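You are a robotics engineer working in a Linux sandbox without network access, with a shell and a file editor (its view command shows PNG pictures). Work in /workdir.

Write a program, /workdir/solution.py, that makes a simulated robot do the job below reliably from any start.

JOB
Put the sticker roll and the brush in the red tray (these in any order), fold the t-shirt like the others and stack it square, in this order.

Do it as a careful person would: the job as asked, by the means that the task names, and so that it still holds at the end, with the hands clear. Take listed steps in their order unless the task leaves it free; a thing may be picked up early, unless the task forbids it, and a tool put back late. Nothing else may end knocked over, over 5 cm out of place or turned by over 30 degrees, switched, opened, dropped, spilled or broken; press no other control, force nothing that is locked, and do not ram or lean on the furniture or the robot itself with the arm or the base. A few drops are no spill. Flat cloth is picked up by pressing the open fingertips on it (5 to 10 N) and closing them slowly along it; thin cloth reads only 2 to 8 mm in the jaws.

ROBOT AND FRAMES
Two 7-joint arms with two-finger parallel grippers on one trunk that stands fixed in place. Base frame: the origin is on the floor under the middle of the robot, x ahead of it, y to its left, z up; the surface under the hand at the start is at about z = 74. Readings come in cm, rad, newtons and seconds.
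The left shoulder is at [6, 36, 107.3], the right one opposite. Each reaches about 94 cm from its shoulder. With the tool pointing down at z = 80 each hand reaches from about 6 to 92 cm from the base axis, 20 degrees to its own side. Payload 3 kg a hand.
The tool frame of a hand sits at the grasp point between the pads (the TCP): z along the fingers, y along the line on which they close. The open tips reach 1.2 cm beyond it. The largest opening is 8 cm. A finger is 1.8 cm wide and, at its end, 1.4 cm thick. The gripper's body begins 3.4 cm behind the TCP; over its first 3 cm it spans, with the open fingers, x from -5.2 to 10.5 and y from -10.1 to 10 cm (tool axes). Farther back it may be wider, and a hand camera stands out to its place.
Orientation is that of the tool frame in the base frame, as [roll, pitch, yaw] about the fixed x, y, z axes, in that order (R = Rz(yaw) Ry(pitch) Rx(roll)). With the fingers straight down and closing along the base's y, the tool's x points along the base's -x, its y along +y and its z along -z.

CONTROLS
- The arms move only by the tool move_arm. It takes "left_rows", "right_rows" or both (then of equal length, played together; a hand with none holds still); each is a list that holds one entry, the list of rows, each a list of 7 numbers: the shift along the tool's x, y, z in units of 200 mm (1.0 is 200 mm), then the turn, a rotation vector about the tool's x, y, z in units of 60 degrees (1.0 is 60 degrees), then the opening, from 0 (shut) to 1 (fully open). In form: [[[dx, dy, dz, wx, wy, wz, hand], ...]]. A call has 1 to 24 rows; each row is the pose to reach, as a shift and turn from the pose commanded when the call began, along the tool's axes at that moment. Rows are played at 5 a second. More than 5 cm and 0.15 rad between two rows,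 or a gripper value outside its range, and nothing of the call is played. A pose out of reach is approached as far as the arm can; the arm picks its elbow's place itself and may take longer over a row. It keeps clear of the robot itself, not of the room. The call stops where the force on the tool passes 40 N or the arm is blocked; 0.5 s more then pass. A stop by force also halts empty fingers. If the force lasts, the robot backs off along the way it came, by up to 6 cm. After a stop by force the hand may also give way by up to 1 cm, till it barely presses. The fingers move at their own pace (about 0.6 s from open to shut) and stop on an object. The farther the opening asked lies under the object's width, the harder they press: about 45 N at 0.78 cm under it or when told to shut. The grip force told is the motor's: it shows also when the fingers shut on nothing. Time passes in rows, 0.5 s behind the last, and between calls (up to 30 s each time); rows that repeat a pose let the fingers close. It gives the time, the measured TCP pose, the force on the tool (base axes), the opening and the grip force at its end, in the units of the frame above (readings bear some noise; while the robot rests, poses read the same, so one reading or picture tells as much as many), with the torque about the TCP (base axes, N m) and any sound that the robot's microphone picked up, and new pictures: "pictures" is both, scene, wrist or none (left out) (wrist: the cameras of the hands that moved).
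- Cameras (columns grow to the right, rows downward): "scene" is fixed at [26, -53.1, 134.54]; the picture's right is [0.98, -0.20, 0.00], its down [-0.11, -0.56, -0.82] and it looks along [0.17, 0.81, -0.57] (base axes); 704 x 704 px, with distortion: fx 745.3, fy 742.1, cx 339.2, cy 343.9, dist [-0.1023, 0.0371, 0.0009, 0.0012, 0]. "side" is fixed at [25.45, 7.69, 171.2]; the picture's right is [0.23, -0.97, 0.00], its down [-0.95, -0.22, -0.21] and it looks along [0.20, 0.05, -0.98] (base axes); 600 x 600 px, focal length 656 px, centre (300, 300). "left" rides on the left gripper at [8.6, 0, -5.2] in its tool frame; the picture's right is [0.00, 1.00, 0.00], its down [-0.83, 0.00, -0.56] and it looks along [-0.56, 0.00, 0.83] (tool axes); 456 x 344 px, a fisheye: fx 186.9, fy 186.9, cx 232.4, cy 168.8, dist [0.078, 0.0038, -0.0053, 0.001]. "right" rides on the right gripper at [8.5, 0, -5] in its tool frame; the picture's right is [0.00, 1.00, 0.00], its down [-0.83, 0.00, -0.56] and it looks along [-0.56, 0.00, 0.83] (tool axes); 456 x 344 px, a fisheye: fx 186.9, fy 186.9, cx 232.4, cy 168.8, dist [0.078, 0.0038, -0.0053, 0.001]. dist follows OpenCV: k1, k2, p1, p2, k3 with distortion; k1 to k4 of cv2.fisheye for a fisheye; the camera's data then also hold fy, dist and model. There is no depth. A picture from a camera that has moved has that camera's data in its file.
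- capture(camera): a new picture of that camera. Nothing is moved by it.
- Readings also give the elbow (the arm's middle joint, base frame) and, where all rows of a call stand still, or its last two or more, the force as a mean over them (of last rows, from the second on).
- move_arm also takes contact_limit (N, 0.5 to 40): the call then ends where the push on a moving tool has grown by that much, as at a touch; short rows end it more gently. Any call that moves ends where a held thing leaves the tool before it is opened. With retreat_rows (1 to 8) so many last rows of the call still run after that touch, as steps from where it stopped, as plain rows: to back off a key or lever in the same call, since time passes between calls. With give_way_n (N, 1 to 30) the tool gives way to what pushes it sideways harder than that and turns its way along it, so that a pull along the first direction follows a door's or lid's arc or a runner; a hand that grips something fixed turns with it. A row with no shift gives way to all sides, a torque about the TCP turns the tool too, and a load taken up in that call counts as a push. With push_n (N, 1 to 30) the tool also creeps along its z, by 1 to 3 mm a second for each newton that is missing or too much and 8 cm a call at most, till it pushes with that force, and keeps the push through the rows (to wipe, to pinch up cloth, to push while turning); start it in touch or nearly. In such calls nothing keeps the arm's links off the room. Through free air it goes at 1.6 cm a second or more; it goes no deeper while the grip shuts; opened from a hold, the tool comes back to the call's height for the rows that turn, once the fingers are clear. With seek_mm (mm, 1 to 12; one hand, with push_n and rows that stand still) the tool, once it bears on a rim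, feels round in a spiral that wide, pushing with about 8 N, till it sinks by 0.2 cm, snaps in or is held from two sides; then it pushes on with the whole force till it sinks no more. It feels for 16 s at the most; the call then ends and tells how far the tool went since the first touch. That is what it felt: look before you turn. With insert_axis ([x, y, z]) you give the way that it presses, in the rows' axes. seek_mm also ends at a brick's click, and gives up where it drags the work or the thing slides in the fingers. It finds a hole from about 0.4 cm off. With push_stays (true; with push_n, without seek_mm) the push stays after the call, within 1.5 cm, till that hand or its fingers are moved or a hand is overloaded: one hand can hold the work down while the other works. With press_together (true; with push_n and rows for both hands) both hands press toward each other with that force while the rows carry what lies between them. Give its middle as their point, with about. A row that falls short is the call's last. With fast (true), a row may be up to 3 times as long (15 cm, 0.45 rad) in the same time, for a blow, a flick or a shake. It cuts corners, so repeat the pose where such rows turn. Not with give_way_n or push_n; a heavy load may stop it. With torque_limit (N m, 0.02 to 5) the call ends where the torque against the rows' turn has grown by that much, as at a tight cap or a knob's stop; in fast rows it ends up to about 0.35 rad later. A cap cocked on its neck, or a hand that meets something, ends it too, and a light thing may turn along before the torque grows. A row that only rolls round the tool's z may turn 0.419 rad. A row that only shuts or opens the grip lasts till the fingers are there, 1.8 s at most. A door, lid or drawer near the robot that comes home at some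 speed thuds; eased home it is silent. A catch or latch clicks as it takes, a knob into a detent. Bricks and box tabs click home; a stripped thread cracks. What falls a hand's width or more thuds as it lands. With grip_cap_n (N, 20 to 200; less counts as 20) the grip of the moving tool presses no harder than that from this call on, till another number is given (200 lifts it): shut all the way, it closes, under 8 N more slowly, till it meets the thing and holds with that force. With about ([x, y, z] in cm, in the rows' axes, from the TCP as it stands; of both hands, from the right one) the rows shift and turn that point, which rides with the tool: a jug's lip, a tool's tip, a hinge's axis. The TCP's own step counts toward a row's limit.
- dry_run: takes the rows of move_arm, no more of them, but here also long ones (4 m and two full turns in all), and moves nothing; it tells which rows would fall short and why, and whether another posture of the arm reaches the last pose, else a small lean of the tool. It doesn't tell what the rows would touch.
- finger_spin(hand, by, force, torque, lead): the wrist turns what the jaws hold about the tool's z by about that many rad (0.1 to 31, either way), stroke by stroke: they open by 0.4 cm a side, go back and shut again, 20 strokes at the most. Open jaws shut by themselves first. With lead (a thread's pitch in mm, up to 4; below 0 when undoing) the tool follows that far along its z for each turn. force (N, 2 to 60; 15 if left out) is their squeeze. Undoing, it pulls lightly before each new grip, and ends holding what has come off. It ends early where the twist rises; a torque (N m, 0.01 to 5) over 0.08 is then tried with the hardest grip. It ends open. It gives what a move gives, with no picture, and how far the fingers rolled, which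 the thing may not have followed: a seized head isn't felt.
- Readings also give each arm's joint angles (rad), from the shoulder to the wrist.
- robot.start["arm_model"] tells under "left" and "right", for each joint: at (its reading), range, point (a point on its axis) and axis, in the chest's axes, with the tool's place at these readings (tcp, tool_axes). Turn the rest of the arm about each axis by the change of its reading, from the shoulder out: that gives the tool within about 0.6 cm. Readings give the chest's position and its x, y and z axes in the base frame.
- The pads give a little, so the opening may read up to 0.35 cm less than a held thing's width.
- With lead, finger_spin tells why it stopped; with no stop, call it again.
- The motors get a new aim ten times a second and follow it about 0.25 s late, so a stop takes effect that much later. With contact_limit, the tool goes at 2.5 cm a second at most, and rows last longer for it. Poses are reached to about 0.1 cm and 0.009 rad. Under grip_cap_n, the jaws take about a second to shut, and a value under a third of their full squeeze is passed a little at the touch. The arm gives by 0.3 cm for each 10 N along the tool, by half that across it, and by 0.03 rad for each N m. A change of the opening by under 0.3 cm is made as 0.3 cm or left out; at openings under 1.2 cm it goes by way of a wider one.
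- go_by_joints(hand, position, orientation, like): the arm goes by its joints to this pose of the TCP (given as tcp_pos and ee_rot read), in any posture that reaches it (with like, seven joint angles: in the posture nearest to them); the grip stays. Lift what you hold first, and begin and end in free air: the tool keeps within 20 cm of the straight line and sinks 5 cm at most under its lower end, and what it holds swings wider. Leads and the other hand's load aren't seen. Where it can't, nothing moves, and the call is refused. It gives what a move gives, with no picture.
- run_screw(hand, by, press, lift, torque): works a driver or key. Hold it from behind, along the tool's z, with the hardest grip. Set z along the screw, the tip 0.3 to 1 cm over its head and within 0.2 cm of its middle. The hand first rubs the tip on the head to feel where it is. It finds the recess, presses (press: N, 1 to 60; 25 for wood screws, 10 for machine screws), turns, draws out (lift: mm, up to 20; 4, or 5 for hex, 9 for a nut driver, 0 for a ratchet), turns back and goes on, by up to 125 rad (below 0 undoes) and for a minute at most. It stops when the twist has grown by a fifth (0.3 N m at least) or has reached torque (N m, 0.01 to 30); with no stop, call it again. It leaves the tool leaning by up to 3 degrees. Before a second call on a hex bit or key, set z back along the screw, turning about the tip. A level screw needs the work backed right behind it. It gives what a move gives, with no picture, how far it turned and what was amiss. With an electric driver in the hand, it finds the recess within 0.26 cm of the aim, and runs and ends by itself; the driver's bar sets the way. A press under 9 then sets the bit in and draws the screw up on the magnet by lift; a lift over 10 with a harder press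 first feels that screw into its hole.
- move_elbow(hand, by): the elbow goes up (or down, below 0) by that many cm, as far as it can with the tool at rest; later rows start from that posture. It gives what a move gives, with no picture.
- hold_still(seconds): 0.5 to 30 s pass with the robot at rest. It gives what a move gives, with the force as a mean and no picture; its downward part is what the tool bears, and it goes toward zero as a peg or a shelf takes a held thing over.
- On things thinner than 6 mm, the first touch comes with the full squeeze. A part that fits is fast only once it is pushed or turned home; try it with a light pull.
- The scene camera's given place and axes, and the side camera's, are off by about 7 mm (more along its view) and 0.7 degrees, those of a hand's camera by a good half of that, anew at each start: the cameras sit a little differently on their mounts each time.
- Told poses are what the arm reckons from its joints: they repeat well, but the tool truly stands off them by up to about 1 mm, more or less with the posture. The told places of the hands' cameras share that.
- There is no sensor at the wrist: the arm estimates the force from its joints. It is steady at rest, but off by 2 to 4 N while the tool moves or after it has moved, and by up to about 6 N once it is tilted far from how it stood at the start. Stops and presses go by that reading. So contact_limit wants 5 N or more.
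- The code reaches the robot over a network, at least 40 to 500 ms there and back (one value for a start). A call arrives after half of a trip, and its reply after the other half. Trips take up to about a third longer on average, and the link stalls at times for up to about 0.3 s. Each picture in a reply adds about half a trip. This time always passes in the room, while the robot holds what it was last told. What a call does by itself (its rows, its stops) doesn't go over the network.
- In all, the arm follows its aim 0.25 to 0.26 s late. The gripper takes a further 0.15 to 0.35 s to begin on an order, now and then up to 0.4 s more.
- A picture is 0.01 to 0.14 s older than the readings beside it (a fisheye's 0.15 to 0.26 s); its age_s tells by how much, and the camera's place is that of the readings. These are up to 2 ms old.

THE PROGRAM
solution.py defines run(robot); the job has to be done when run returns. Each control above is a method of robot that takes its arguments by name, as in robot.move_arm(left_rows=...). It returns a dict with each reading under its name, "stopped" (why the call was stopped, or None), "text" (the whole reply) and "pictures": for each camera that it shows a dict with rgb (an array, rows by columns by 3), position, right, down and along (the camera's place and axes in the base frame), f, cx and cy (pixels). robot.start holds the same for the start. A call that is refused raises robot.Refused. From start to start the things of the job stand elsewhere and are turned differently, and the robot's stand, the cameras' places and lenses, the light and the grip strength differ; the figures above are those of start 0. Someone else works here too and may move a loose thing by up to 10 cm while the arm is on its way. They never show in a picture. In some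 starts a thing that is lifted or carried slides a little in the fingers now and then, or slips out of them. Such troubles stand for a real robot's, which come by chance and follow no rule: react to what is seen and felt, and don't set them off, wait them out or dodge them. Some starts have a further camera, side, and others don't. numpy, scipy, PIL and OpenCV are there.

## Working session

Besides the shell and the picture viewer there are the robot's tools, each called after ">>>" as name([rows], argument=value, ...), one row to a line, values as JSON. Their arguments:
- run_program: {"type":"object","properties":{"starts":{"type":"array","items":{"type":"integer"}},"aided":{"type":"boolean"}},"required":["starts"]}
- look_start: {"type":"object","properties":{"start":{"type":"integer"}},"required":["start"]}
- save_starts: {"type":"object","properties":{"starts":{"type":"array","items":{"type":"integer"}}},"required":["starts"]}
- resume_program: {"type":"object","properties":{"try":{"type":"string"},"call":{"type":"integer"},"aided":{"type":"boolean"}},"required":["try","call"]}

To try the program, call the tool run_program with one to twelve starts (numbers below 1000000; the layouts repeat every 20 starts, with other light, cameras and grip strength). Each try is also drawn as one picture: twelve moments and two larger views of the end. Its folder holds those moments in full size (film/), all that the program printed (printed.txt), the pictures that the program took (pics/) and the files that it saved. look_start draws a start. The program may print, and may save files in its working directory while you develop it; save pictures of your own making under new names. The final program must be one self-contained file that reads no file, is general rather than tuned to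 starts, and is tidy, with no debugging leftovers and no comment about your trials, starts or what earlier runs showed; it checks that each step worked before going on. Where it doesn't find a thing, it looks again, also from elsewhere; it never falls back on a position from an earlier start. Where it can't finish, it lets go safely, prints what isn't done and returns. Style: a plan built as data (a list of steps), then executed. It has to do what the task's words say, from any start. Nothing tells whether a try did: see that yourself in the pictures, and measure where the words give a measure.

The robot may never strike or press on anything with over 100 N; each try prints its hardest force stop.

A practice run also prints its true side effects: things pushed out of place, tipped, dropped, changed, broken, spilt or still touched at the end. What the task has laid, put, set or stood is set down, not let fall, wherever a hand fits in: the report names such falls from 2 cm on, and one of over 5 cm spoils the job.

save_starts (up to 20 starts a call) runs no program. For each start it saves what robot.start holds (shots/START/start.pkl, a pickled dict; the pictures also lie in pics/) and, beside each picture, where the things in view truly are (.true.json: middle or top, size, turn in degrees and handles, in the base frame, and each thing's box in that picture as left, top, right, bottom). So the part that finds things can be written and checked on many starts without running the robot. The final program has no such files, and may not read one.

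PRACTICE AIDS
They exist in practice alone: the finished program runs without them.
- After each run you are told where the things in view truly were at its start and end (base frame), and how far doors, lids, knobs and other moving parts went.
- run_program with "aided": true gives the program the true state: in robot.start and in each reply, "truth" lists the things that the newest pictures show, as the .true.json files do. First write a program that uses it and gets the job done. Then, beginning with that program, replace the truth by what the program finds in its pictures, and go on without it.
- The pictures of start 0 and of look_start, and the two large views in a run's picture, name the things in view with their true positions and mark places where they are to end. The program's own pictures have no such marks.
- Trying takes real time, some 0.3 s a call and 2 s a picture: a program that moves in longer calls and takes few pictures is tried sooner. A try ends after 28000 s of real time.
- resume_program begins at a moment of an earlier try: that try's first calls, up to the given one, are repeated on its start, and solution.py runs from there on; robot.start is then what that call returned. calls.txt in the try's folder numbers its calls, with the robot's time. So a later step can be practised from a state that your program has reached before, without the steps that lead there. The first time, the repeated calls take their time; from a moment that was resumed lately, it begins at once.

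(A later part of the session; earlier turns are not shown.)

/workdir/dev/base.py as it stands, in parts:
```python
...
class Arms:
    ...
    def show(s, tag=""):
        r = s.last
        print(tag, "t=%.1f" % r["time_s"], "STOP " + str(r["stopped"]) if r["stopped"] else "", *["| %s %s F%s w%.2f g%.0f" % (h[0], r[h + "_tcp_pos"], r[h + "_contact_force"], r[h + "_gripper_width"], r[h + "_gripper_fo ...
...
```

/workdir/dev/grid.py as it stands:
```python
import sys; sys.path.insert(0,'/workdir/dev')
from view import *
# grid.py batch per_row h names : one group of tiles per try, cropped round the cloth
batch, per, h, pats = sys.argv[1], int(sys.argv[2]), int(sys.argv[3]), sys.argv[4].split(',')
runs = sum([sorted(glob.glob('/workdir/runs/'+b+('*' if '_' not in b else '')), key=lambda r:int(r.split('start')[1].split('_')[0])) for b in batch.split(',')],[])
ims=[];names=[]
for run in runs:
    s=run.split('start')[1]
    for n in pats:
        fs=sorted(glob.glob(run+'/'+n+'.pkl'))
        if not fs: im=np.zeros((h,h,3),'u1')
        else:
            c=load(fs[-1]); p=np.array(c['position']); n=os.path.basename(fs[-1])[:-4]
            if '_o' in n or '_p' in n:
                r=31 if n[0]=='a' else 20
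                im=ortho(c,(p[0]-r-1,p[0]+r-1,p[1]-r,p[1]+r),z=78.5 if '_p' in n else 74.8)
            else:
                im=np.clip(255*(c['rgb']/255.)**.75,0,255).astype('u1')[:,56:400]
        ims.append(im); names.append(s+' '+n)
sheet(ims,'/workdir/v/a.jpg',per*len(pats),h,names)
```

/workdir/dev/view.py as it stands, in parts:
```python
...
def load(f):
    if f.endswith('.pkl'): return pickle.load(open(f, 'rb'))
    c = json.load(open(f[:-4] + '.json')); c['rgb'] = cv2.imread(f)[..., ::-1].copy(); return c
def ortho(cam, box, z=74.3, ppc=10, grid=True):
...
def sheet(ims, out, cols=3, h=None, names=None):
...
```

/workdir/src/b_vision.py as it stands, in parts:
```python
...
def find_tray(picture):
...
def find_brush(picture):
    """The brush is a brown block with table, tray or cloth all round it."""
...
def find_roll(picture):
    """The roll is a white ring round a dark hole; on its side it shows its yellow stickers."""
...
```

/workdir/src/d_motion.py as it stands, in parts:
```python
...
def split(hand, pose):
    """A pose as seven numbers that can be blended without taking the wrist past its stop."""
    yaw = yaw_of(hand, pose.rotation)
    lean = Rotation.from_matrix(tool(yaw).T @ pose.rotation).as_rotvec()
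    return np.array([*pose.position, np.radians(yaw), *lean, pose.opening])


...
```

>>> run_program(starts=[40,41,42,43,45,47,50,56,49,52,54,53])

```text
start 40: the program ran to its end; ended at 178 s after 91 calls; force stops 0; side effects: none; picture: runs/011_start40/film.png
truly, at the start (base frame, cm): sticker roll middle [52.0, 18.7, 75.5], turned 73.0 degrees; red tray top [38.0, 28.0, 74.4], turned 90.0 degrees; brush middle [54.4, 41.1, 75.2], turned -155.0 degrees; teal t-shirt middle [55.9, -8.0, 74.2], its own corners (two of the hem, then the upper outer ends) [[29.9, -26.2, 74.2], [29.9, 10.2, 74.3], [68.6, 19.5, 74.3], [68.6, -35.5, 74.3]], the middle of its top edge [78.3, -8.0, 74.2], 100% lying open; red tray middle [38.0, 28.0, 75.5], turned -90.0 degrees; box lid middle [86.0, 44.0, 84.2], turned -86.0 degrees; shoe box middle [86.0, 44.0, 79.8], turned -86.0 degrees
truly, at the end (base frame, cm): sticker roll middle [38.2, 32.0, 75.9], turned 53.0 degrees; red tray top [38.0, 28.0, 74.4], turned 90.0 degrees; brush middle [38.5, 25.2, 75.6], turned -180.0 degrees; teal t-shirt middle [42.7, -48.2, 79.7], its own corners (two of the hem, then the upper outer ends) [[54.8, -41.6, 79.8], [54.8, -59.3, 76.1], [45.9, -45.0, 81.3], [45.1, -54.0, 78.9]], the middle of its top edge [53.1, -45.9, 79.2], 25% lying open; red tray middle [38.0, 28.0, 75.5], turned -90.0 degrees; folded teal t-shirt middle [42.6, -47.9, 77.1], turned -89.0 degrees; folded teal t-shirt middle [43.6, -47.6, 75.0], turned -92.0 degrees
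layout 0 {}
touch 75.2; touch 75.2; w 0.38>0.38 0.38>0.34 F1; w 0.34>0.34 0.38>0.34 F1; w 0.38>0.38 0.46>0.46 F2; w 0.38>0.38 0.46>0.46 F2; folded [47.5 -8.1] -1.1 [25.4 22.3]
pile [ 42.8 -47.9] 0.0 [23.  20.7]
w 0.46>0.42 F2; over [ 1.5 -0.4] [1.2 1.9] print (array([-5.4,  3.6]), -8.5)
Done

start 41: the program ran to its end; ended at 371 s after 200 calls; force stops 0; side effects: none; picture: runs/011_start41/film.png
truly, at the start (base frame, cm): sticker roll middle [58.7, 4.5, 75.5], turned 97.0 degrees; red tray top [43.0, 13.0, 74.4], turned 90.0 degrees; brush middle [59.5, 21.5, 75.2], turned -55.0 degrees; teal t-shirt middle [60.9, -23.0, 74.2], its own corners (two of the hem, then the upper outer ends) [[34.9, -41.2, 74.2], [34.9, -4.8, 74.3], [73.6, 4.5, 74.3], [73.6, -50.4, 74.3]], the middle of its top edge [83.3, -23.0, 74.2], 100% lying open; red tray middle [43.0, 13.0, 75.5], turned -90.0 degrees; box lid middle [91.0, 29.0, 84.2], turned -86.0 degrees; folded teal t-shirt middle [48.6, -61.2, 77.1], turned -97.0 degrees; folded teal t-shirt middle [49.6, -61.6, 75.0], turned -100.0 degrees
truly, at the end (base frame, cm): sticker roll middle [58.7, 4.5, 75.5], turned 97.0 degrees; red tray top [43.0, 13.0, 74.4], turned 90.0 degrees; brush middle [64.6, 13.2, 75.2], turned -58.0 degrees; teal t-shirt middle [60.9, -23.0, 74.2], its own corners (two of the hem, then the upper outer ends) [[34.9, -41.2, 74.2], [34.9, -4.8, 74.3], [73.6, 4.5, 74.3], [73.6, -50.4, 74.3]], the middle of its top edge [83.3, -23.0, 74.2], 100% lying open; red tray middle [43.0, 13.0, 75.5], turned -90.0 degrees; box lid middle [91.0, 29.0, 84.2], turned -86.0 degrees; folded teal t-shirt middle [48.6, -61.2, 77.1], turned -97.0 degrees; shoe box middle [91.0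, 29.0, 79.8], turned -86.0 degrees; folded teal t-shirt middle [49.6, -61.6, 75.0], turned -100.0 degrees
layout 1 {'SPREAD': 0.8}
touch 77.9; touch 74.9; touch 77.7; touch 74.8; touch 77.8; touch 74.8; touch 77.8; touch 74.8; touch 77.7; touch 74.8; Could not put the brush in the tray: the brush does not stay in the tray
touch 77.8; touch 74.8; touch 77.7; touch 74.7; touch 77.8; touch 74.8; touch 77.7; touch 74.8; touch 77.8; touch 74.9; touch 77.7; touch 74.7; Could not put the brush in the tray: the brush does not stay in the tray
Not done: put the brush in the tray; put the sticker roll in the tray; fold the left side in; fold the right side in; fold the shirt in half; stack the shirt; square it on the pile; clear the hands

start 42: the program ran to its end; ended at 304 s after 152 calls; force stops 0; side effects: none; picture: runs/011_start42/film.png
truly, at the start (base frame, cm): sticker roll middle [59.9, 9.1, 75.5], turned 88.0 degrees; red tray top [43.0, 13.0, 74.4], turned 90.0 degrees; brush middle [64.0, 18.9, 75.2], turned 26.0 degrees; teal t-shirt middle [60.9, -23.0, 74.2], its own corners (two of the hem, then the upper outer ends) [[34.9, -41.2, 74.2], [34.9, -4.8, 74.3], [73.6, 4.5, 74.3], [73.6, -50.4, 74.3]], the middle of its top edge [83.3, -23.0, 74.2], 100% lying open; box lid middle [91.0, 29.0, 84.2], turned -86.0 degrees; red tray middle [43.0, 13.0, 75.5], turned -90.0 degrees; shoe box middle [91.0, 29.0, 79.8], turned -86.0 degrees
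truly, at the end (base frame, cm): sticker roll middle [43.7, 17.0, 75.9], turned 68.0 degrees; red tray top [43.0, 13.0, 74.4], turned 90.0 degrees; brush middle [43.2, 9.8, 75.6], turned 0.0 degrees; teal t-shirt middle [51.7, -65.5, 79.4], its own corners (two of the hem, then the upper outer ends) [[64.3, -59.1, 79.7], [63.3, -73.9, 78.8], [54.3, -59.6, 80.0], [53.0, -72.0, 79.3]], the middle of its top edge [63.5, -65.8, 78.6], 27% lying open; red tray middle [43.0, 13.0, 75.5], turned -90.0 degrees; folded teal t-shirt middle [51.9, -65.7, 77.1], turned -97.0 degrees; folded teal t-shirt middle [52.9, -66.0, 75.0], turned -100.0 degrees
layout 2 {'TRAIL': 6}
touch 77.7; touch 74.8; touch 77.7; touch 74.8; SHORT 102.1 None travel [('l', [74.0, 20.0, 94.0], [75.0, 21.0, 94.0])]
touch 77.8; touch 74.8; SHORT 133.6 None travel [('l', [74.0, 20.0, 93.0], [75.0, 21.0, 94.0])]
touch 75.2; touch 75.2; w 0.52>0.50 0.36>0.36 F2; w 0.15>0.15 0.41>0.41 F1; w 0.43>0.43 0.36>0.36 F2; w 0.43>0.43 0.36>0.36 F2; folded [ 52.2 -14.8] 2.6 [25.  22.4]
pile [ 51.9 -65.7] -6.5 [23.2 20.8]
w 0.87>0.36 F3; over [1.6 1.7] [0.7 0.7] print (array([-4.6,  0.6]), 4.1)
Done

start 43: the program ran to its end; ended at 209 s after 91 calls; force stops 0; side effects: none; picture: runs/011_start43/film.png
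truly, at the start (base frame, cm): sticker roll middle [58.1, 15.0, 75.5], turned 82.0 degrees; red tray top [43.0, 18.0, 74.4], turned 90.0 degrees; brush middle [74.8, 15.4, 75.2], turned -83.0 degrees; teal t-shirt middle [60.9, -18.0, 74.2], its own corners (two of the hem, then the upper outer ends) [[34.9, -36.2, 74.2], [34.9, 0.2, 74.3], [73.6, 9.5, 74.3], [73.6, -45.4, 74.3]], the middle of its top edge [83.3, -18.0, 74.2], 100% lying open; box lid middle [91.0, 34.0, 84.2], turned -86.0 degrees; red tray middle [43.0, 18.0, 75.5], turned -90.0 degrees; shoe box middle [91.0, 34.0, 79.8], turned -86.0 degrees; folded teal t-shirt middle [46.4, -50.5, 77.1], turned -92.0 degrees; folded teal t-shirt middle [47.3, -50.4, 75.0], turned -94.0 degrees
truly, at the end (base frame, cm): sticker roll middle [43.5, 22.1, 75.9], turned 62.0 degrees; red tray top [43.0, 18.0, 74.4], turned 90.0 degrees; brush middle [42.7, 14.9, 75.6], turned 1.0 degrees; teal t-shirt middle [45.1, -51.5, 79.6], its own corners (two of the hem, then the upper outer ends) [[58.7, -47.6, 79.2], [57.4, -58.3, 78.6], [46.2, -46.7, 79.7], [47.3, -56.3, 79.0]], the middle of its top edge [56.0, -52.6, 79.7], 24% lying open; red tray middle [43.0, 18.0, 75.5], turned -90.0 degrees; folded teal t-shirt middle [46.4, -50.5, 77.1], turned -92.0 degrees; folded teal t-shirt middle [47.3, -50.4, 75.0], turned -94.0 degrees
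layout 3 {'RUN_IN': 12, 'SPREAD': 0.3}
SHORT 22.8 None travel [('l', [73.0, 17.0, 93.0], [76.0, 16.0, 94.0])]
touch 75.2; touch 75.2; w 0.33>0.33 0.30>0.30 F2; w 0.35>0.38 0.33>0.30 F5; w 0.35>0.35 0.78>0.78 F2; w 0.35>0.35 0.78>0.78 F3; folded [ 52.  -15.4] 0.0 [25.  21.5]
pile [ 46.4 -50.9] 0.0 [23.2 20.5]
w 0.40>0.40 F2; over [1.4 0.3] [0.8 1.5] print (array([-5. ,  1.9]), -1.3)
Done

start 45: the program ran to its end; ended at 204 s after 98 calls; force stops 0; side effects: none; picture: runs/011_start45/film.png
truly, at the start (base frame, cm): sticker roll middle [65.5, 8.5, 75.5], turned -83.0 degrees; red tray top [38.0, 13.0, 74.4], turned 90.0 degrees; brush middle [53.2, 7.6, 75.2], turned 74.0 degrees; teal t-shirt middle [55.9, -23.0, 74.2], its own corners (two of the hem, then the upper outer ends) [[29.9, -41.2, 74.2], [29.9, -4.8, 74.3], [68.6, 4.5, 74.3], [68.6, -50.4, 74.3]], the middle of its top edge [78.3, -23.0, 74.2], 100% lying open; red tray middle [38.0, 13.0, 75.5], turned -90.0 degrees; box lid middle [86.0, 29.0, 84.2], turned -86.0 degrees; shoe box middle [86.0, 29.0, 79.8], turned -86.0 degrees
truly, at the end (base frame, cm): sticker roll middle [65.5, 8.5, 75.5], turned -83.0 degrees; red tray top [38.0, 13.0, 74.4], turned 90.0 degrees; brush middle [53.2, 7.6, 75.2], turned 74.0 degrees; teal t-shirt middle [55.9, -23.0, 74.2], its own corners (two of the hem, then the upper outer ends) [[29.9, -41.2, 74.2], [29.9, -4.8, 74.3], [68.6, 4.5, 74.3], [68.6, -50.4, 74.3]], the middle of its top edge [78.3, -23.0, 74.2], 100% lying open; red tray middle [38.0, 13.0, 75.5], turned -90.0 degrees; folded teal t-shirt middle [47.8, -64.8, 77.1], turned -84.0 degrees; folded teal t-shirt middle [49.1, -63.8, 75.0], turned -86.0 degrees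; box lid middle [86.0, 29.0, 84.2], turned -86.0 degrees; shoe box middle [86.0, 29.0, 79.8], turned -86.0 degrees
layout 5 {}
Could not put the brush in the tray: the brush does not stay in the tray
Could not put the brush in the tray: the brush does not stay in the tray
Not done: put the brush in the tray; put the sticker roll in the tray; fold the left side in; fold the right side in; fold the shirt in half; stack the shirt; square it on the pile; clear the hands

start 47: the program ran to its end; ended at 186 s after 91 calls; force stops 0; side effects: none; picture: runs/011_start47/film.png
truly, at the start (base frame, cm): sticker roll middle [60.4, 18.7, 75.5], turned -51.0 degrees; red tray top [38.0, 23.0, 74.4], turned 90.0 degrees; brush middle [65.0, 30.4, 75.2], turned 111.0 degrees; teal t-shirt middle [55.9, -13.0, 74.2], its own corners (two of the hem, then the upper outer ends) [[29.9, -31.2, 74.2], [29.9, 5.2, 74.3], [68.6, 14.5, 74.3], [68.6, -40.4, 74.3]], the middle of its top edge [78.3, -13.0, 74.2], 100% lying open; box lid middle [86.0, 39.0, 84.2], turned -86.0 degrees; red tray middle [38.0, 23.0, 75.5], turned -90.0 degrees; shoe box middle [86.0, 39.0, 79.8], turned -86.0 degrees
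truly, at the end (base frame, cm): sticker roll middle [37.8, 20.0, 75.9], turned -71.0 degrees; red tray top [38.0, 23.0, 74.4], turned 90.0 degrees; brush middle [37.9, 26.0, 75.6], turned 179.0 degrees; teal t-shirt middle [50.9, -57.3, 79.3], its own corners (two of the hem, then the upper outer ends) [[61.5, -48.0, 78.9], [66.6, -59.8, 78.8], [48.5, -50.6, 79.7], [54.2, -62.6, 79.1]], the middle of its top edge [62.1, -53.4, 78.9], 28% lying open; red tray middle [38.0, 23.0, 75.5], turned -90.0 degrees; folded teal t-shirt middle [52.3, -56.0, 77.1], turned -64.0 degrees; folded teal t-shirt middle [53.0, -55.2, 75.0], turned -66.0 degrees
layout 7 {'TRAIL': 6, 'RUN_IN': 20, 'SPREAD': 0.8}
touch 75.1; touch 75.2; w 0.38>0.38 0.38>0.38 F2; w 0.38>0.38 0.35>0.35 F1; w 0.32>0.32 0.48>0.48 F2; w 0.32>0.32 0.48>0.48 F2; folded [ 47.4 -12.9] -0.0 [26.  22.2]
pile [ 52.4 -56.1] 26.1 [23.3 20.9]
w 0.64>0.35 F2; over [0.9 0.4] [2.1 1.5] print (array([-6.4, -0.2]), -3.7)
Done

start 50: the program ran to its end; ended at 200 s after 97 calls; force stops 0; side effects: none; picture: runs/011_start50/film.png
truly, at the start (base frame, cm): sticker roll middle [42.2, 23.0, 75.5], turned 29.0 degrees; red tray top [48.8, 38.5, 74.4], turned 79.0 degrees; brush middle [63.7, 34.6, 75.2], turned 157.0 degrees; teal t-shirt middle [60.9, -8.0, 74.2], its own corners (two of the hem, then the upper outer ends) [[34.9, -26.2, 74.2], [34.9, 10.2, 74.3], [73.6, 19.5, 74.3], [73.6, -35.4, 74.3]], the middle of its top edge [83.3, -8.0, 74.2], 100% lying open; red tray middle [48.8, 38.5, 75.5], turned -101.0 degrees
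truly, at the end (base frame, cm): sticker roll middle [49.7, 42.0, 75.9], turned -1.0 degrees; red tray top [48.8, 38.5, 74.4], turned 79.0 degrees; brush middle [48.5, 35.5, 75.6], turned 169.0 degrees; teal t-shirt middle [56.2, -50.4, 79.6], its own corners (two of the hem, then the upper outer ends) [[69.8, -43.3, 79.3], [69.0, -55.7, 78.6], [59.3, -47.4, 80.0], [58.8, -54.6, 79.0]], the middle of its top edge [67.0, -51.9, 78.8], 24% lying open; red tray middle [48.8, 38.5, 75.5], turned -101.0 degrees; folded teal t-shirt middle [57.0, -50.0, 77.1], turned -90.0 degrees; folded teal t-shirt middle [57.9, -49.6, 75.0], turned -92.0 degrees
layout 10 {'SPREAD': 0.8}
touch 75.2; touch 75.3; SHORT 83.4 None travel [('l', [38.0, 9.0, 92.0], [38.0, 8.0, 80.0]), ('r', [69.0, 16.0, 91.0], [69.0, 16.0, 80.0])]
SHORT 84.5 None reach [('l', [38.0, 9.0, 90.0], [38.0, 8.0, 76.0]), ('r', [69.0, 16.0, 88.0], [69.0, 16.0, 76.0])]
Could not fold the left side in: the left hand does not reach [38.  8. 76.]
SHORT 93.0 None travel [('l', [38.0, 9.0, 91.0], [37.0, 8.0, 80.0]), ('r', [69.0, 16.0, 91.0], [69.0, 16.0, 80.0])]
w 0.36>0.36 0.48>0.42 F3; w 0.48>0.48 0.50>0.48 F2; w 0.56>0.50 0.31>0.31 F2; w 0.50>0.50 0.31>0.31 F3; folded [53.  -6.5] -3.2 [25.7 21.4]
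pile [ 57.1 -50.1] 0.0 [23.  20.7]
w 0.76>0.39 F2; over [ 1.8 -0.2] [1.1 1. ] print (array([-6.1,  1.9]), -6.6)
Done

start 56: the program ran to its end; ended at 189 s after 91 calls; force stops 0; side effects: none; picture: runs/011_start56/film.png
truly, at the start (base frame, cm): sticker roll middle [55.2, 2.1, 75.5], turned 109.0 degrees; red tray top [43.0, 13.0, 74.4], turned 90.0 degrees; brush middle [64.2, 23.7, 75.2], turned 21.0 degrees; teal t-shirt middle [60.9, -23.0, 74.2], its own corners (two of the hem, then the upper outer ends) [[34.9, -41.2, 74.2], [34.9, -4.8, 74.3], [73.6, 4.5, 74.3], [73.6, -50.5, 74.3]], the middle of its top edge [83.3, -23.0, 74.2], 100% lying open; red tray middle [43.0, 13.0, 75.5], turned -90.0 degrees; box lid middle [91.0, 29.0, 84.2], turned -86.0 degrees; folded teal t-shirt middle [50.8, -65.0, 77.1], turned -64.0 degrees; folded teal t-shirt middle [51.5, -64.2, 75.0], turned -66.0 degrees
truly, at the end (base frame, cm): sticker roll middle [43.4, 17.0, 75.9], turned 90.0 degrees; red tray top [43.0, 13.0, 74.4], turned 90.0 degrees; brush middle [44.2, 10.8, 75.6], turned 1.0 degrees; teal t-shirt middle [50.3, -65.4, 79.4], its own corners (two of the hem, then the upper outer ends) [[59.2, -56.5, 79.3], [65.7, -67.3, 79.2], [49.8, -59.3, 79.6], [56.0, -66.3, 78.7]], the middle of its top edge [60.7, -60.0, 78.8], 27% lying open; red tray middle [43.0, 13.0, 75.5], turned -90.0 degrees; folded teal t-shirt middle [50.8, -65.0, 77.1], turned -64.0 degrees; folded teal t-shirt middle [51.5, -64.2, 75.0], turned -66.0 degrees
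layout 16 {'TRAIL': 6}
touch 75.2; touch 75.2; w 0.56>0.49 0.33>0.33 F3; w 0.36>0.36 0.40>0.36 F2; w 0.30>0.30 0.46>0.46 F3; w 0.30>0.30 0.46>0.46 F2; folded [ 52.6 -15. ] -1.4 [25.3 21.3]
pile [ 50.8 -65.1] 25.7 [23.2 20.9]
w 0.59>0.36 F3; over [1.5 0.7] [1.2 0.4] print (array([-5.1,  0.3]), 0.8)
Done

start 49: the program ran to its end; ended at 189 s after 91 calls; force stops 0; side effects: none; picture: runs/011_start49/film.png
truly, at the start (base frame, cm): sticker roll middle [36.0, 33.6, 75.5], turned 97.0 degrees; red tray top [33.0, 18.0, 74.4], turned 90.0 degrees; brush middle [55.9, 21.9, 75.2], turned 162.0 degrees; teal t-shirt middle [50.9, -18.0, 74.2], its own corners (two of the hem, then the upper outer ends) [[24.9, -36.2, 74.2], [24.9, 0.2, 74.3], [63.6, 9.5, 74.3], [63.6, -45.4, 74.3]], the middle of its top edge [73.3, -18.0, 74.2], 100% lying open; red tray middle [33.0, 18.0, 75.5], turned -90.0 degrees; box lid middle [81.0, 34.0, 84.2], turned -86.0 degrees
truly, at the end (base frame, cm): sticker roll middle [33.2, 21.2, 75.9], turned 75.0 degrees; red tray top [33.0, 18.0, 74.4], turned 90.0 degrees; brush middle [33.2, 15.1, 75.6], turned -180.0 degrees; teal t-shirt middle [38.6, -58.9, 79.8], its own corners (two of the hem, then the upper outer ends) [[48.4, -54.6, 81.4], [48.6, -59.5, 79.1], [39.2, -56.2, 81.1], [37.0, -51.5, 78.2]], the middle of its top edge [50.2, -57.1, 82.7], 23% lying open; red tray middle [33.0, 18.0, 75.5], turned -90.0 degrees; folded teal t-shirt middle [37.9, -58.0, 77.1], turned -82.0 degrees; folded teal t-shirt middle [39.1, -56.9, 75.0], turned -84.0 degrees; box lid middle [81.0, 34.0, 84.2], turned -86.0 degrees; shoe box middle [81.0, 34.0, 79.8], turned -86.0 degrees
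layout 9 {}
touch 75.1; touch 75.4; w 0.38>0.35 0.38>0.38 F2; w 0.51>0.51 0.42>0.42 F2; w 0.35>0.35 0.26>0.26 F3; w 0.35>0.35 0.26>0.26 F4; folded [ 44.6 -15.5] 180.0 [24.8 22.8]
pile [ 38.  -58.1] 8.4 [23.2 20.8]
w 0.67>0.48 F2; over [ 3.  -0.4] [0.3 0.4] print (array([-4.2, -0.5]), -8.1)
Done

start 52: the program ran to its end; ended at 135 s after 68 calls; force stops 0; side effects: none; picture: runs/011_start52/film.png
truly, at the start (base frame, cm): sticker roll middle [51.1, 10.7, 75.5], turned 172.0 degrees; red tray top [33.0, 13.0, 74.4], turned 90.0 degrees; brush middle [46.0, 20.5, 75.2], turned -118.0 degrees; teal t-shirt middle [50.9, -23.0, 74.2], its own corners (two of the hem, then the upper outer ends) [[24.9, -41.2, 74.2], [24.9, -4.8, 74.3], [63.6, 4.5, 74.3], [63.6, -50.4, 74.3]], the middle of its top edge [73.3, -23.0, 74.2], 100% lying open; box lid middle [81.0, 29.0, 84.2], turned -86.0 degrees; shoe box middle [81.0, 29.0, 79.8], turned -86.0 degrees; red tray middle [33.0, 13.0, 75.5], turned -90.0 degrees
truly, at the end (base frame, cm): sticker roll middle [51.1, 10.7, 75.5], turned 172.0 degrees; red tray top [33.0, 13.0, 74.4], turned 90.0 degrees; brush middle [46.0, 20.5, 75.2], turned -118.0 degrees; teal t-shirt middle [50.9, -23.0, 74.2], its own corners (two of the hem, then the upper outer ends) [[24.9, -41.2, 74.2], [24.9, -4.8, 74.3], [63.6, 4.5, 74.3], [63.6, -50.4, 74.3]], the middle of its top edge [73.3, -23.0, 74.2], 100% lying open; red tray middle [33.0, 13.0, 75.5], turned -90.0 degrees; folded teal t-shirt middle [41.9, -63.8, 77.1], turned -89.0 degrees; box lid middle [81.0, 29.0, 84.2], turned -86.0 degrees; folded teal t-shirt middle [42.7, -63.3, 75.0], turned -91.0 degrees; shoe box middle [81.0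, 29.0, 79.8], turned -86.0 degrees
layout 12 {'TRAIL': 6, 'SPREAD': 0.3}
Could not put the brush in the tray: the brush does not stay in the tray
SHORT 133.2 stopped in row 17 (left hand): the arm was blocked (forearm on something outside); the commanded pose is now the measured one travel [('l', [47.0, 21.0, 92.0], [46.0, 21.0, 84.0])]
Could not put the brush in the tray: the arm was stopped (stopped in row 17 (left hand): the arm was blocked (forearm on something outside); the commanded pose is now the measured one)
Not done: put the brush in the tray; put the sticker roll in the tray; fold the left side in; fold the right side in; fold the shirt in half; stack the shirt; square it on the pile; clear the hands

start 54: the program ran to its end; ended at 130 s after 68 calls; force stops 0; side effects: none; picture: runs/011_start54/film.png
truly, at the start (base frame, cm): sticker roll middle [62.6, 15.5, 75.5], turned -146.0 degrees; red tray top [36.5, 17.7, 74.4], turned 2.0 degrees; brush middle [52.8, 9.6, 75.2], turned 4.0 degrees; teal t-shirt middle [50.9, -23.0, 74.2], its own corners (two of the hem, then the upper outer ends) [[24.9, -41.2, 74.2], [24.9, -4.8, 74.3], [63.6, 4.5, 74.3], [63.6, -50.4, 74.3]], the middle of its top edge [73.3, -23.0, 74.2], 100% lying open; red tray middle [36.5, 17.7, 75.5], turned -178.0 degrees; box lid middle [81.0, 29.0, 84.2], turned -86.0 degrees; shoe box middle [81.0, 29.0, 79.8], turned -86.0 degrees
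truly, at the end (base frame, cm): sticker roll middle [40.0, 17.7, 75.9], turned -144.0 degrees; red tray top [36.5, 17.7, 74.4], turned 2.0 degrees; brush middle [34.0, 17.8, 75.6], turned -90.0 degrees; teal t-shirt middle [50.0, -14.7, 74.7], its own corners (two of the hem, then the upper outer ends) [[24.9, -18.2, 76.4], [24.7, -9.0, 76.0], [61.3, -20.6, 75.2], [63.8, -10.6, 76.6]], the middle of its top edge [72.4, -16.0, 74.2], 53% lying open; red tray middle [36.5, 17.7, 75.5], turned -178.0 degrees
layout 14 {'LIFT': {False: 16.0, True: 16.0}}
touch 75.2; touch 75.2; w 0.51>0.49 0.51>0.48 F3; SHORT 106.5 None travel [('l', [28.0, -27.0, 92.0], [27.0, -31.0, 80.0]), ('r', [60.0, -40.0, 91.0], [60.0, -40.0, 80.0])]
w 0.42>0.42 0.39>0.39 F3; SHORT 124.6 stopped in row 10 (left hand): the arm was blocked (forearm on something outside); the commanded pose is now the measured one travel [('r', [56.0, -14.0, 102.0], [54.0, -18.0, 110.0]), ('l', [35.0, 9.0, 95.0], [42.0, 28.0, 98.0])]
Could not fold the shirt in half: the arm was stopped (stopped in row 10 (left hand): the arm was blocked (forearm on something outside); the commanded pose is now the measured one)
SHORT 128.0 stopped in row 3 (left hand): the arm was blocked (forearm on something outside); the commanded pose is now the measured one travel [('r', [56.0, -14.0, 102.0], [54.0, -18.0, 110.0]), ('l', [35.0, 9.0, 95.0], [42.0, 28.0, 98.0])]
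Could not fold the shirt in half: the arm was stopped (stopped in row 3 (left hand): the arm was blocked (forearm on something outside); the commanded pose is now the measured one)
Not done: fold the shirt in half; stack the shirt; square it on the pile; clear the hands

start 53: the program ran to its end; ended at 296 s after 156 calls; force stops 0; side effects: none; picture: runs/011_start53/film.png
truly, at the start (base frame, cm): sticker roll middle [49.3, 17.8, 75.5], turned 119.0 degrees; red tray top [33.0, 23.0, 74.4], turned 90.0 degrees; brush middle [49.6, 35.6, 75.2], turned 87.0 degrees; teal t-shirt middle [50.9, -13.0, 74.2], its own corners (two of the hem, then the upper outer ends) [[24.9, -31.2, 74.2], [24.9, 5.2, 74.3], [63.6, 14.5, 74.3], [63.6, -40.4, 74.3]], the middle of its top edge [73.3, -13.0, 74.2], 100% lying open; box lid middle [81.0, 39.0, 84.2], turned -86.0 degrees; shoe box middle [81.0, 39.0, 79.8], turned -86.0 degrees; red tray middle [33.0, 23.0, 75.5], turned -90.0 degrees
truly, at the end (base frame, cm): sticker roll middle [33.6, 25.6, 75.9], turned 100.0 degrees; red tray top [33.0, 23.0, 74.4], turned 90.0 degrees; brush middle [33.5, 20.3, 75.6], turned -179.0 degrees; teal t-shirt middle [46.1, -56.6, 79.9], its own corners (two of the hem, then the upper outer ends) [[54.7, -50.8, 78.3], [57.4, -57.4, 79.5], [45.8, -50.8, 79.5], [46.6, -52.7, 78.2]], the middle of its top edge [56.9, -53.4, 81.6], 22% lying open; red tray middle [33.0, 23.0, 75.5], turned -90.0 degrees; folded teal t-shirt middle [46.5, -56.7, 77.1], turned -81.0 degrees; folded teal t-shirt middle [47.6, -55.5, 75.0], turned -83.0 degrees; box lid middle [81.0, 39.0, 84.2], turned -86.0 degrees
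layout 13 {'TRAIL': 6, 'RUN_IN': 20, 'SPREAD': 0}
Could not put the brush in the tray: the brush does not stay in the tray
touch 75.1; touch 75.4; w 0.31>0.31 0.35>0.31 F2; w 0.35>0.35 0.35>0.35 F2; w 0.35>0.35 0.23>0.23 F3; w 0.35>0.35 0.23>0.23 F3; folded [ 44.3 -13.1] 179.0 [25.  21.8]
pile [ 46.4 -56.6] 8.7 [23.2 20.9]
w 0.51>0.47 F4; over [1.7 0. ] [ 1.7 -0.3] print (array([-5.8,  0.8]), 5.9)
Done
```

```bash
cd /workdir; cat > dev/show.py <<'E'
import sys; sys.path.insert(0,'/workdir/dev')
from view import *
# show.py batch[:starts] per_row h pat[#k][:r|:raw],... 
spec, per, h, pats = sys.argv[1], int(sys.argv[2]), int(sys.argv[3]), sys.argv[4].split(',')
runs=[]
for part in spec.split('+'):
    b,_,ss=part.partition(':')
    rs=sorted(glob.glob('/workdir/runs/'+b+'_*'), key=lambda r:int(r.split('start')[1].split('_')[0]))
    runs+=[r for r in rs if not ss or r.split('start')[1] in ss.split(',')]
ims=[];names=[]
for run in runs:
    s=run.split('start')[1]; row=[]
    for n in pats:
        n,_,o=n.partition(':'); n,_,k=n.partition('#')
        fs=sorted(glob.glob(run+'/p*_'+n+'.pkl'), key=lambda f:int(os.path.basename(f)[1:].split('_')[0]))
        try: f=fs[int(k or -1)]
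        except IndexError: row.append((None,'')); continue
        c=load(f); p=np.array(c['position']); z=79 if n in('square_up','see_pile','see_stack') else 74.8
        if o=='raw': im=np.clip(255*(c['rgb']/255.)**.75,0,255).astype('u1')[:,56:400]
        else:
            r=float(o or 18); im=ortho(c,(p[0]-r,p[0]+r,p[1]-r,p[1]+r),z=z,ppc=max(6,h/2/r))
        row.append((im,s+' '+os.path.basename(f)[:-4]))
    if all(i is None for i,_ in row): continue
    for im,n in row: ims.append(np.zeros((h,h,3),'u1') if im is None else im); names.append(n)
sheet(ims,'/workdir/v/a.jpg',per*len(pats),h,names)
E
python3 dev/show.py 011 2 300 fold_in_half#0:30,stack,square_up
```

```text
(no output)
```

View /workdir/v/a.jpg

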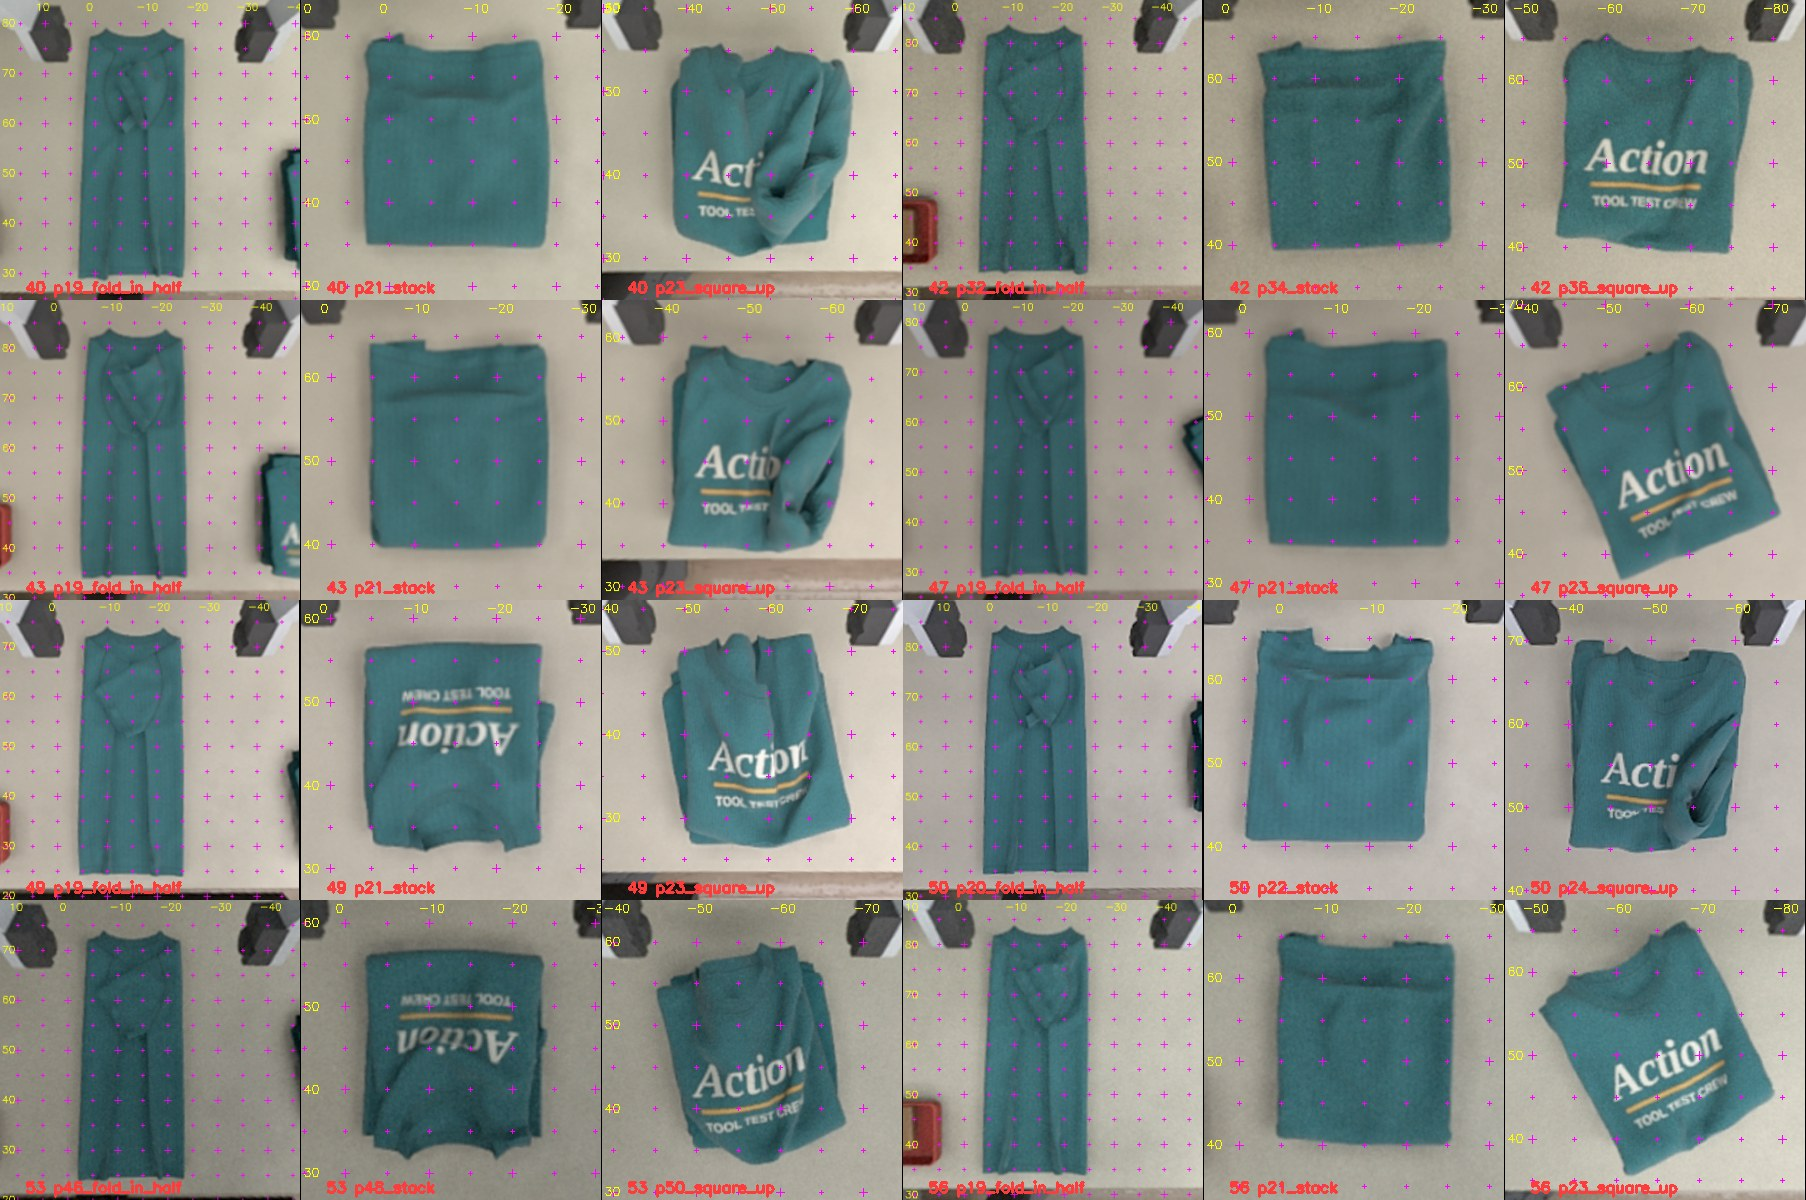

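```bash
cd /workdir; python3 dev/grid.py 009 3 300 e2r,f_p; cp v/a.jpg v/b.jpg; python3 - <<'E'
import sys,glob; sys.path.insert(0,'/workdir/dev')
from view import *
ims=[];names=[]
for s in (40,43,47,49):
    for f in sorted(glob.glob(f'/workdir/runs/011_start{s}/film/*.png'))[-4:]:
        ims.append(cv2.imread(f)[...,::-1]); names.append(f'{s} '+f[-11:])
sheet(ims,'/workdir/v/a.jpg',4,400,names)
E
```

```text
(no output)
```

View /workdir/v/b.jpg

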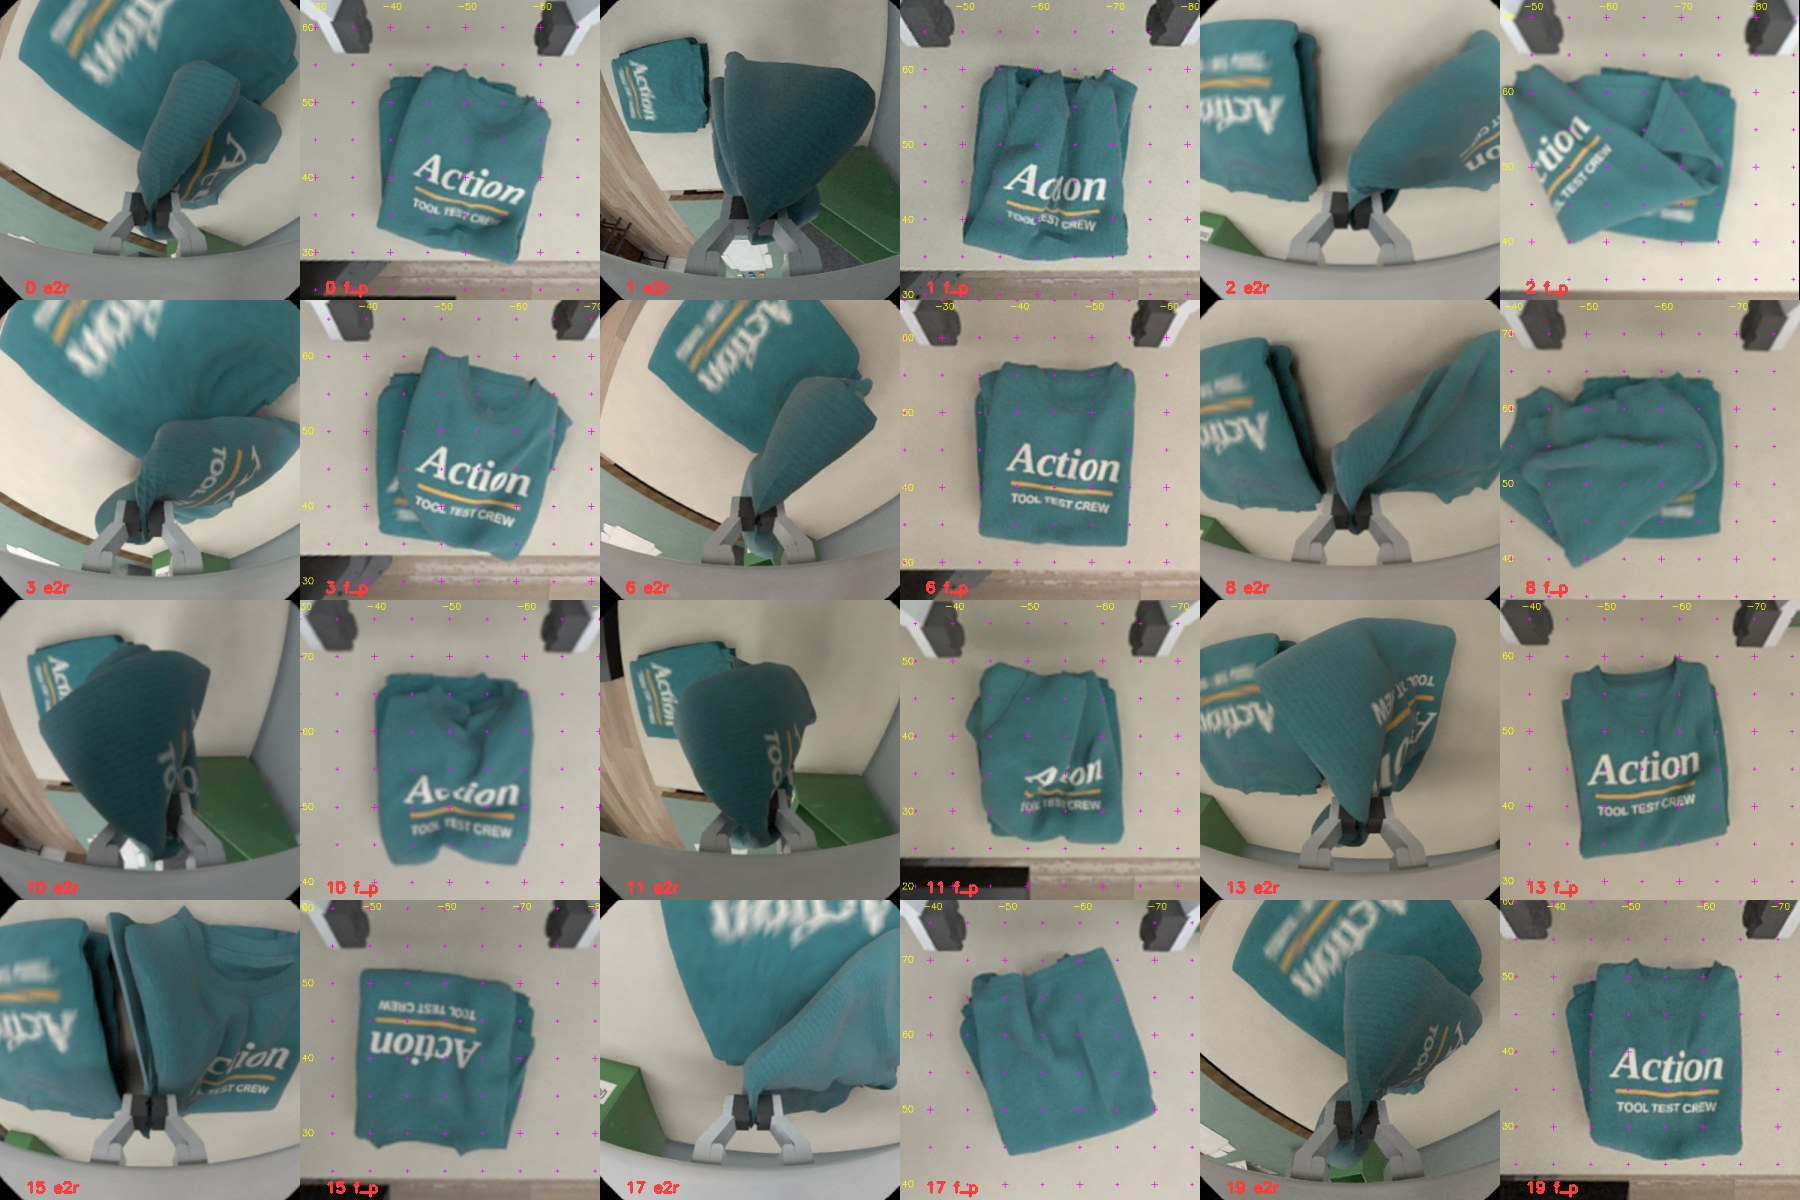

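View /workdir/v/a.jpg

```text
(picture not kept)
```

```bash
cd /workdir; cat > dev/dbg.py <<'E'
import sys,glob; sys.path.insert(0,'/workdir/dev')
from view import *
exec(''.join(open(f).read() for f in sorted(glob.glob('/workdir/src/[abc]_*.py'))))
def pk(run,k): return load(glob.glob('/workdir/runs/%s/p%02d_*.pkl'%(run,k))[0])
def desc(o): return None if o is None else (o.origin.round(1).tolist(), round(o.angle), o.size.round(1).tolist())
E
cat > /tmp/w/b.py <<'E'
exec(open('/workdir/dev/dbg.py').read())
ims=[];names=[]
for run,ks in (('011_start41',(7,8,9,12)),('011_start42',(8,9,12,15)),('011_start45',(8,9,12,15)),('011_start52',(8,9)),('011_start53',(8,9))):
    for k in ks:
        c=pk(run,k); print(run,k,'brush',desc(find_brush(c)),'tray',desc(find_tray(c)),'roll',desc(find_roll(c)))
        ims.append(np.clip(255*(c['rgb']/255.)**.75,0,255).astype('u1')); names.append(run[-2:]+' %d'%k)
sheet(ims,'/workdir/v/a.jpg',4,300,names)
E
python3 /tmp/w/b.py; head -30 runs/011_start41/calls.txt | cut -c1-200
```

```text
011_start41 7 brush ([59.6, 20.6], -56, [7.1, 4.0]) tray ([43.0, 12.8], -90, [16.5, 11.5]) roll ([58.5, 4.3], 0, [5.2, 5.2])
011_start41 8 brush ([59.5, 21.5], -56, [8.2, 3.2]) tray ([43.6, 13.2], -90, [16.5, 12.3]) roll ([58.6, 4.6], 0, [5.2, 5.2])
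011_start41 9 brush ([59.6, 21.2], -55, [8.8, 3.3]) tray ([43.9, 14.0], 89, [17.1, 11.7]) roll None
011_start41 12 brush ([65.0, 12.9], -55, [8.9, 3.4]) tray None roll ([58.8, 4.3], 0, [5.2, 5.2])
011_start42 8 brush ([64.3, 18.8], 27, [8.3, 3.2]) tray ([45.4, 13.0], 88, [16.7, 10.3]) roll ([60.1, 9.0], 0, [5.2, 5.2])
011_start42 9 brush ([64.2, 19.0], 27, [8.9, 3.4]) tray None roll ([60.0, 9.1], 0, [5.2, 5.2])
011_start42 12 brush ([64.5, 18.7], 27, [8.9, 3.4]) tray None roll ([60.1, 9.0], 0, [5.2, 5.2])
011_start42 15 brush ([64.5, 18.7], 27, [8.9, 3.4]) tray None roll ([60.0, 9.1], 0, [5.2, 5.2])
011_start45 8 brush ([52.8, 7.3], 74, [7.8, 3.1]) tray ([38.3, 12.7], -90, [16.3, 11.8]) roll ([64.8, 7.9], 0, [5.2, 5.2])
011_start45 9 brush None tray ([40.1, 13.4], -90, [15.3, 12.2]) roll ([64.7, 8.9], 0, [5.2, 5.2])
011_start45 12 brush None tray ([40.0, 13.4], -90, [15.5, 12.3]) roll ([64.8, 8.9], 0, [5.2, 5.2])
011_start45 15 brush None tray ([39.9, 13.4], -90, [15.5, 12.3]) roll ([64.8, 8.8], 0, [5.2, 5.2])
011_start52 8 brush ([46.0, 20.7], 61, [8.0, 3.1]) tray ([33.3, 13.2], -90, [16.3, 11.8]) roll ([50.9, 10.7], 0, [5.2, 5.2])
011_start52 9 brush None tray None roll None
011_start53 8 brush ([49.5, 35.5], 87, [8.1, 3.1]) tray ([33.6, 23.4], -90, [16.5, 12.0]) roll ([49.0, 17.8], 0, [5.2, 5.2])
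011_start53 9 brush None tray None roll ([49.1, 18.2], 0, [5.2, 5.2])
1 2.0 s move_arm
2 2.0 s capture
3 2.1 s capture
4 6.1 s move_arm
5 6.2 s capture
6 6.2 s capture
7 10.2 s move_arm
8 10.3 s capture
9 10.4 s capture
10 14.6 s move_arm
11 16.0 s move_arm
12 16.1 s capture
13 18.4 s move_arm
14 18.4 s capture
15 22.2 s move_arm
16 22.2 s capture
17 23.3 s move_arm
18 25.7 s move_arm
19 28.6 s move_arm
20 30.6 s move_arm
21 34.3 s move_arm
22 34.4 s capture
23 36.7 s move_arm
24 36.8 s capture
25 40.5 s move_arm
26 40.5 s capture
27 41.8 s move_arm
28 44.1 s move_arm
29 47.2 s move_arm
30 49.8 s move_arm
```

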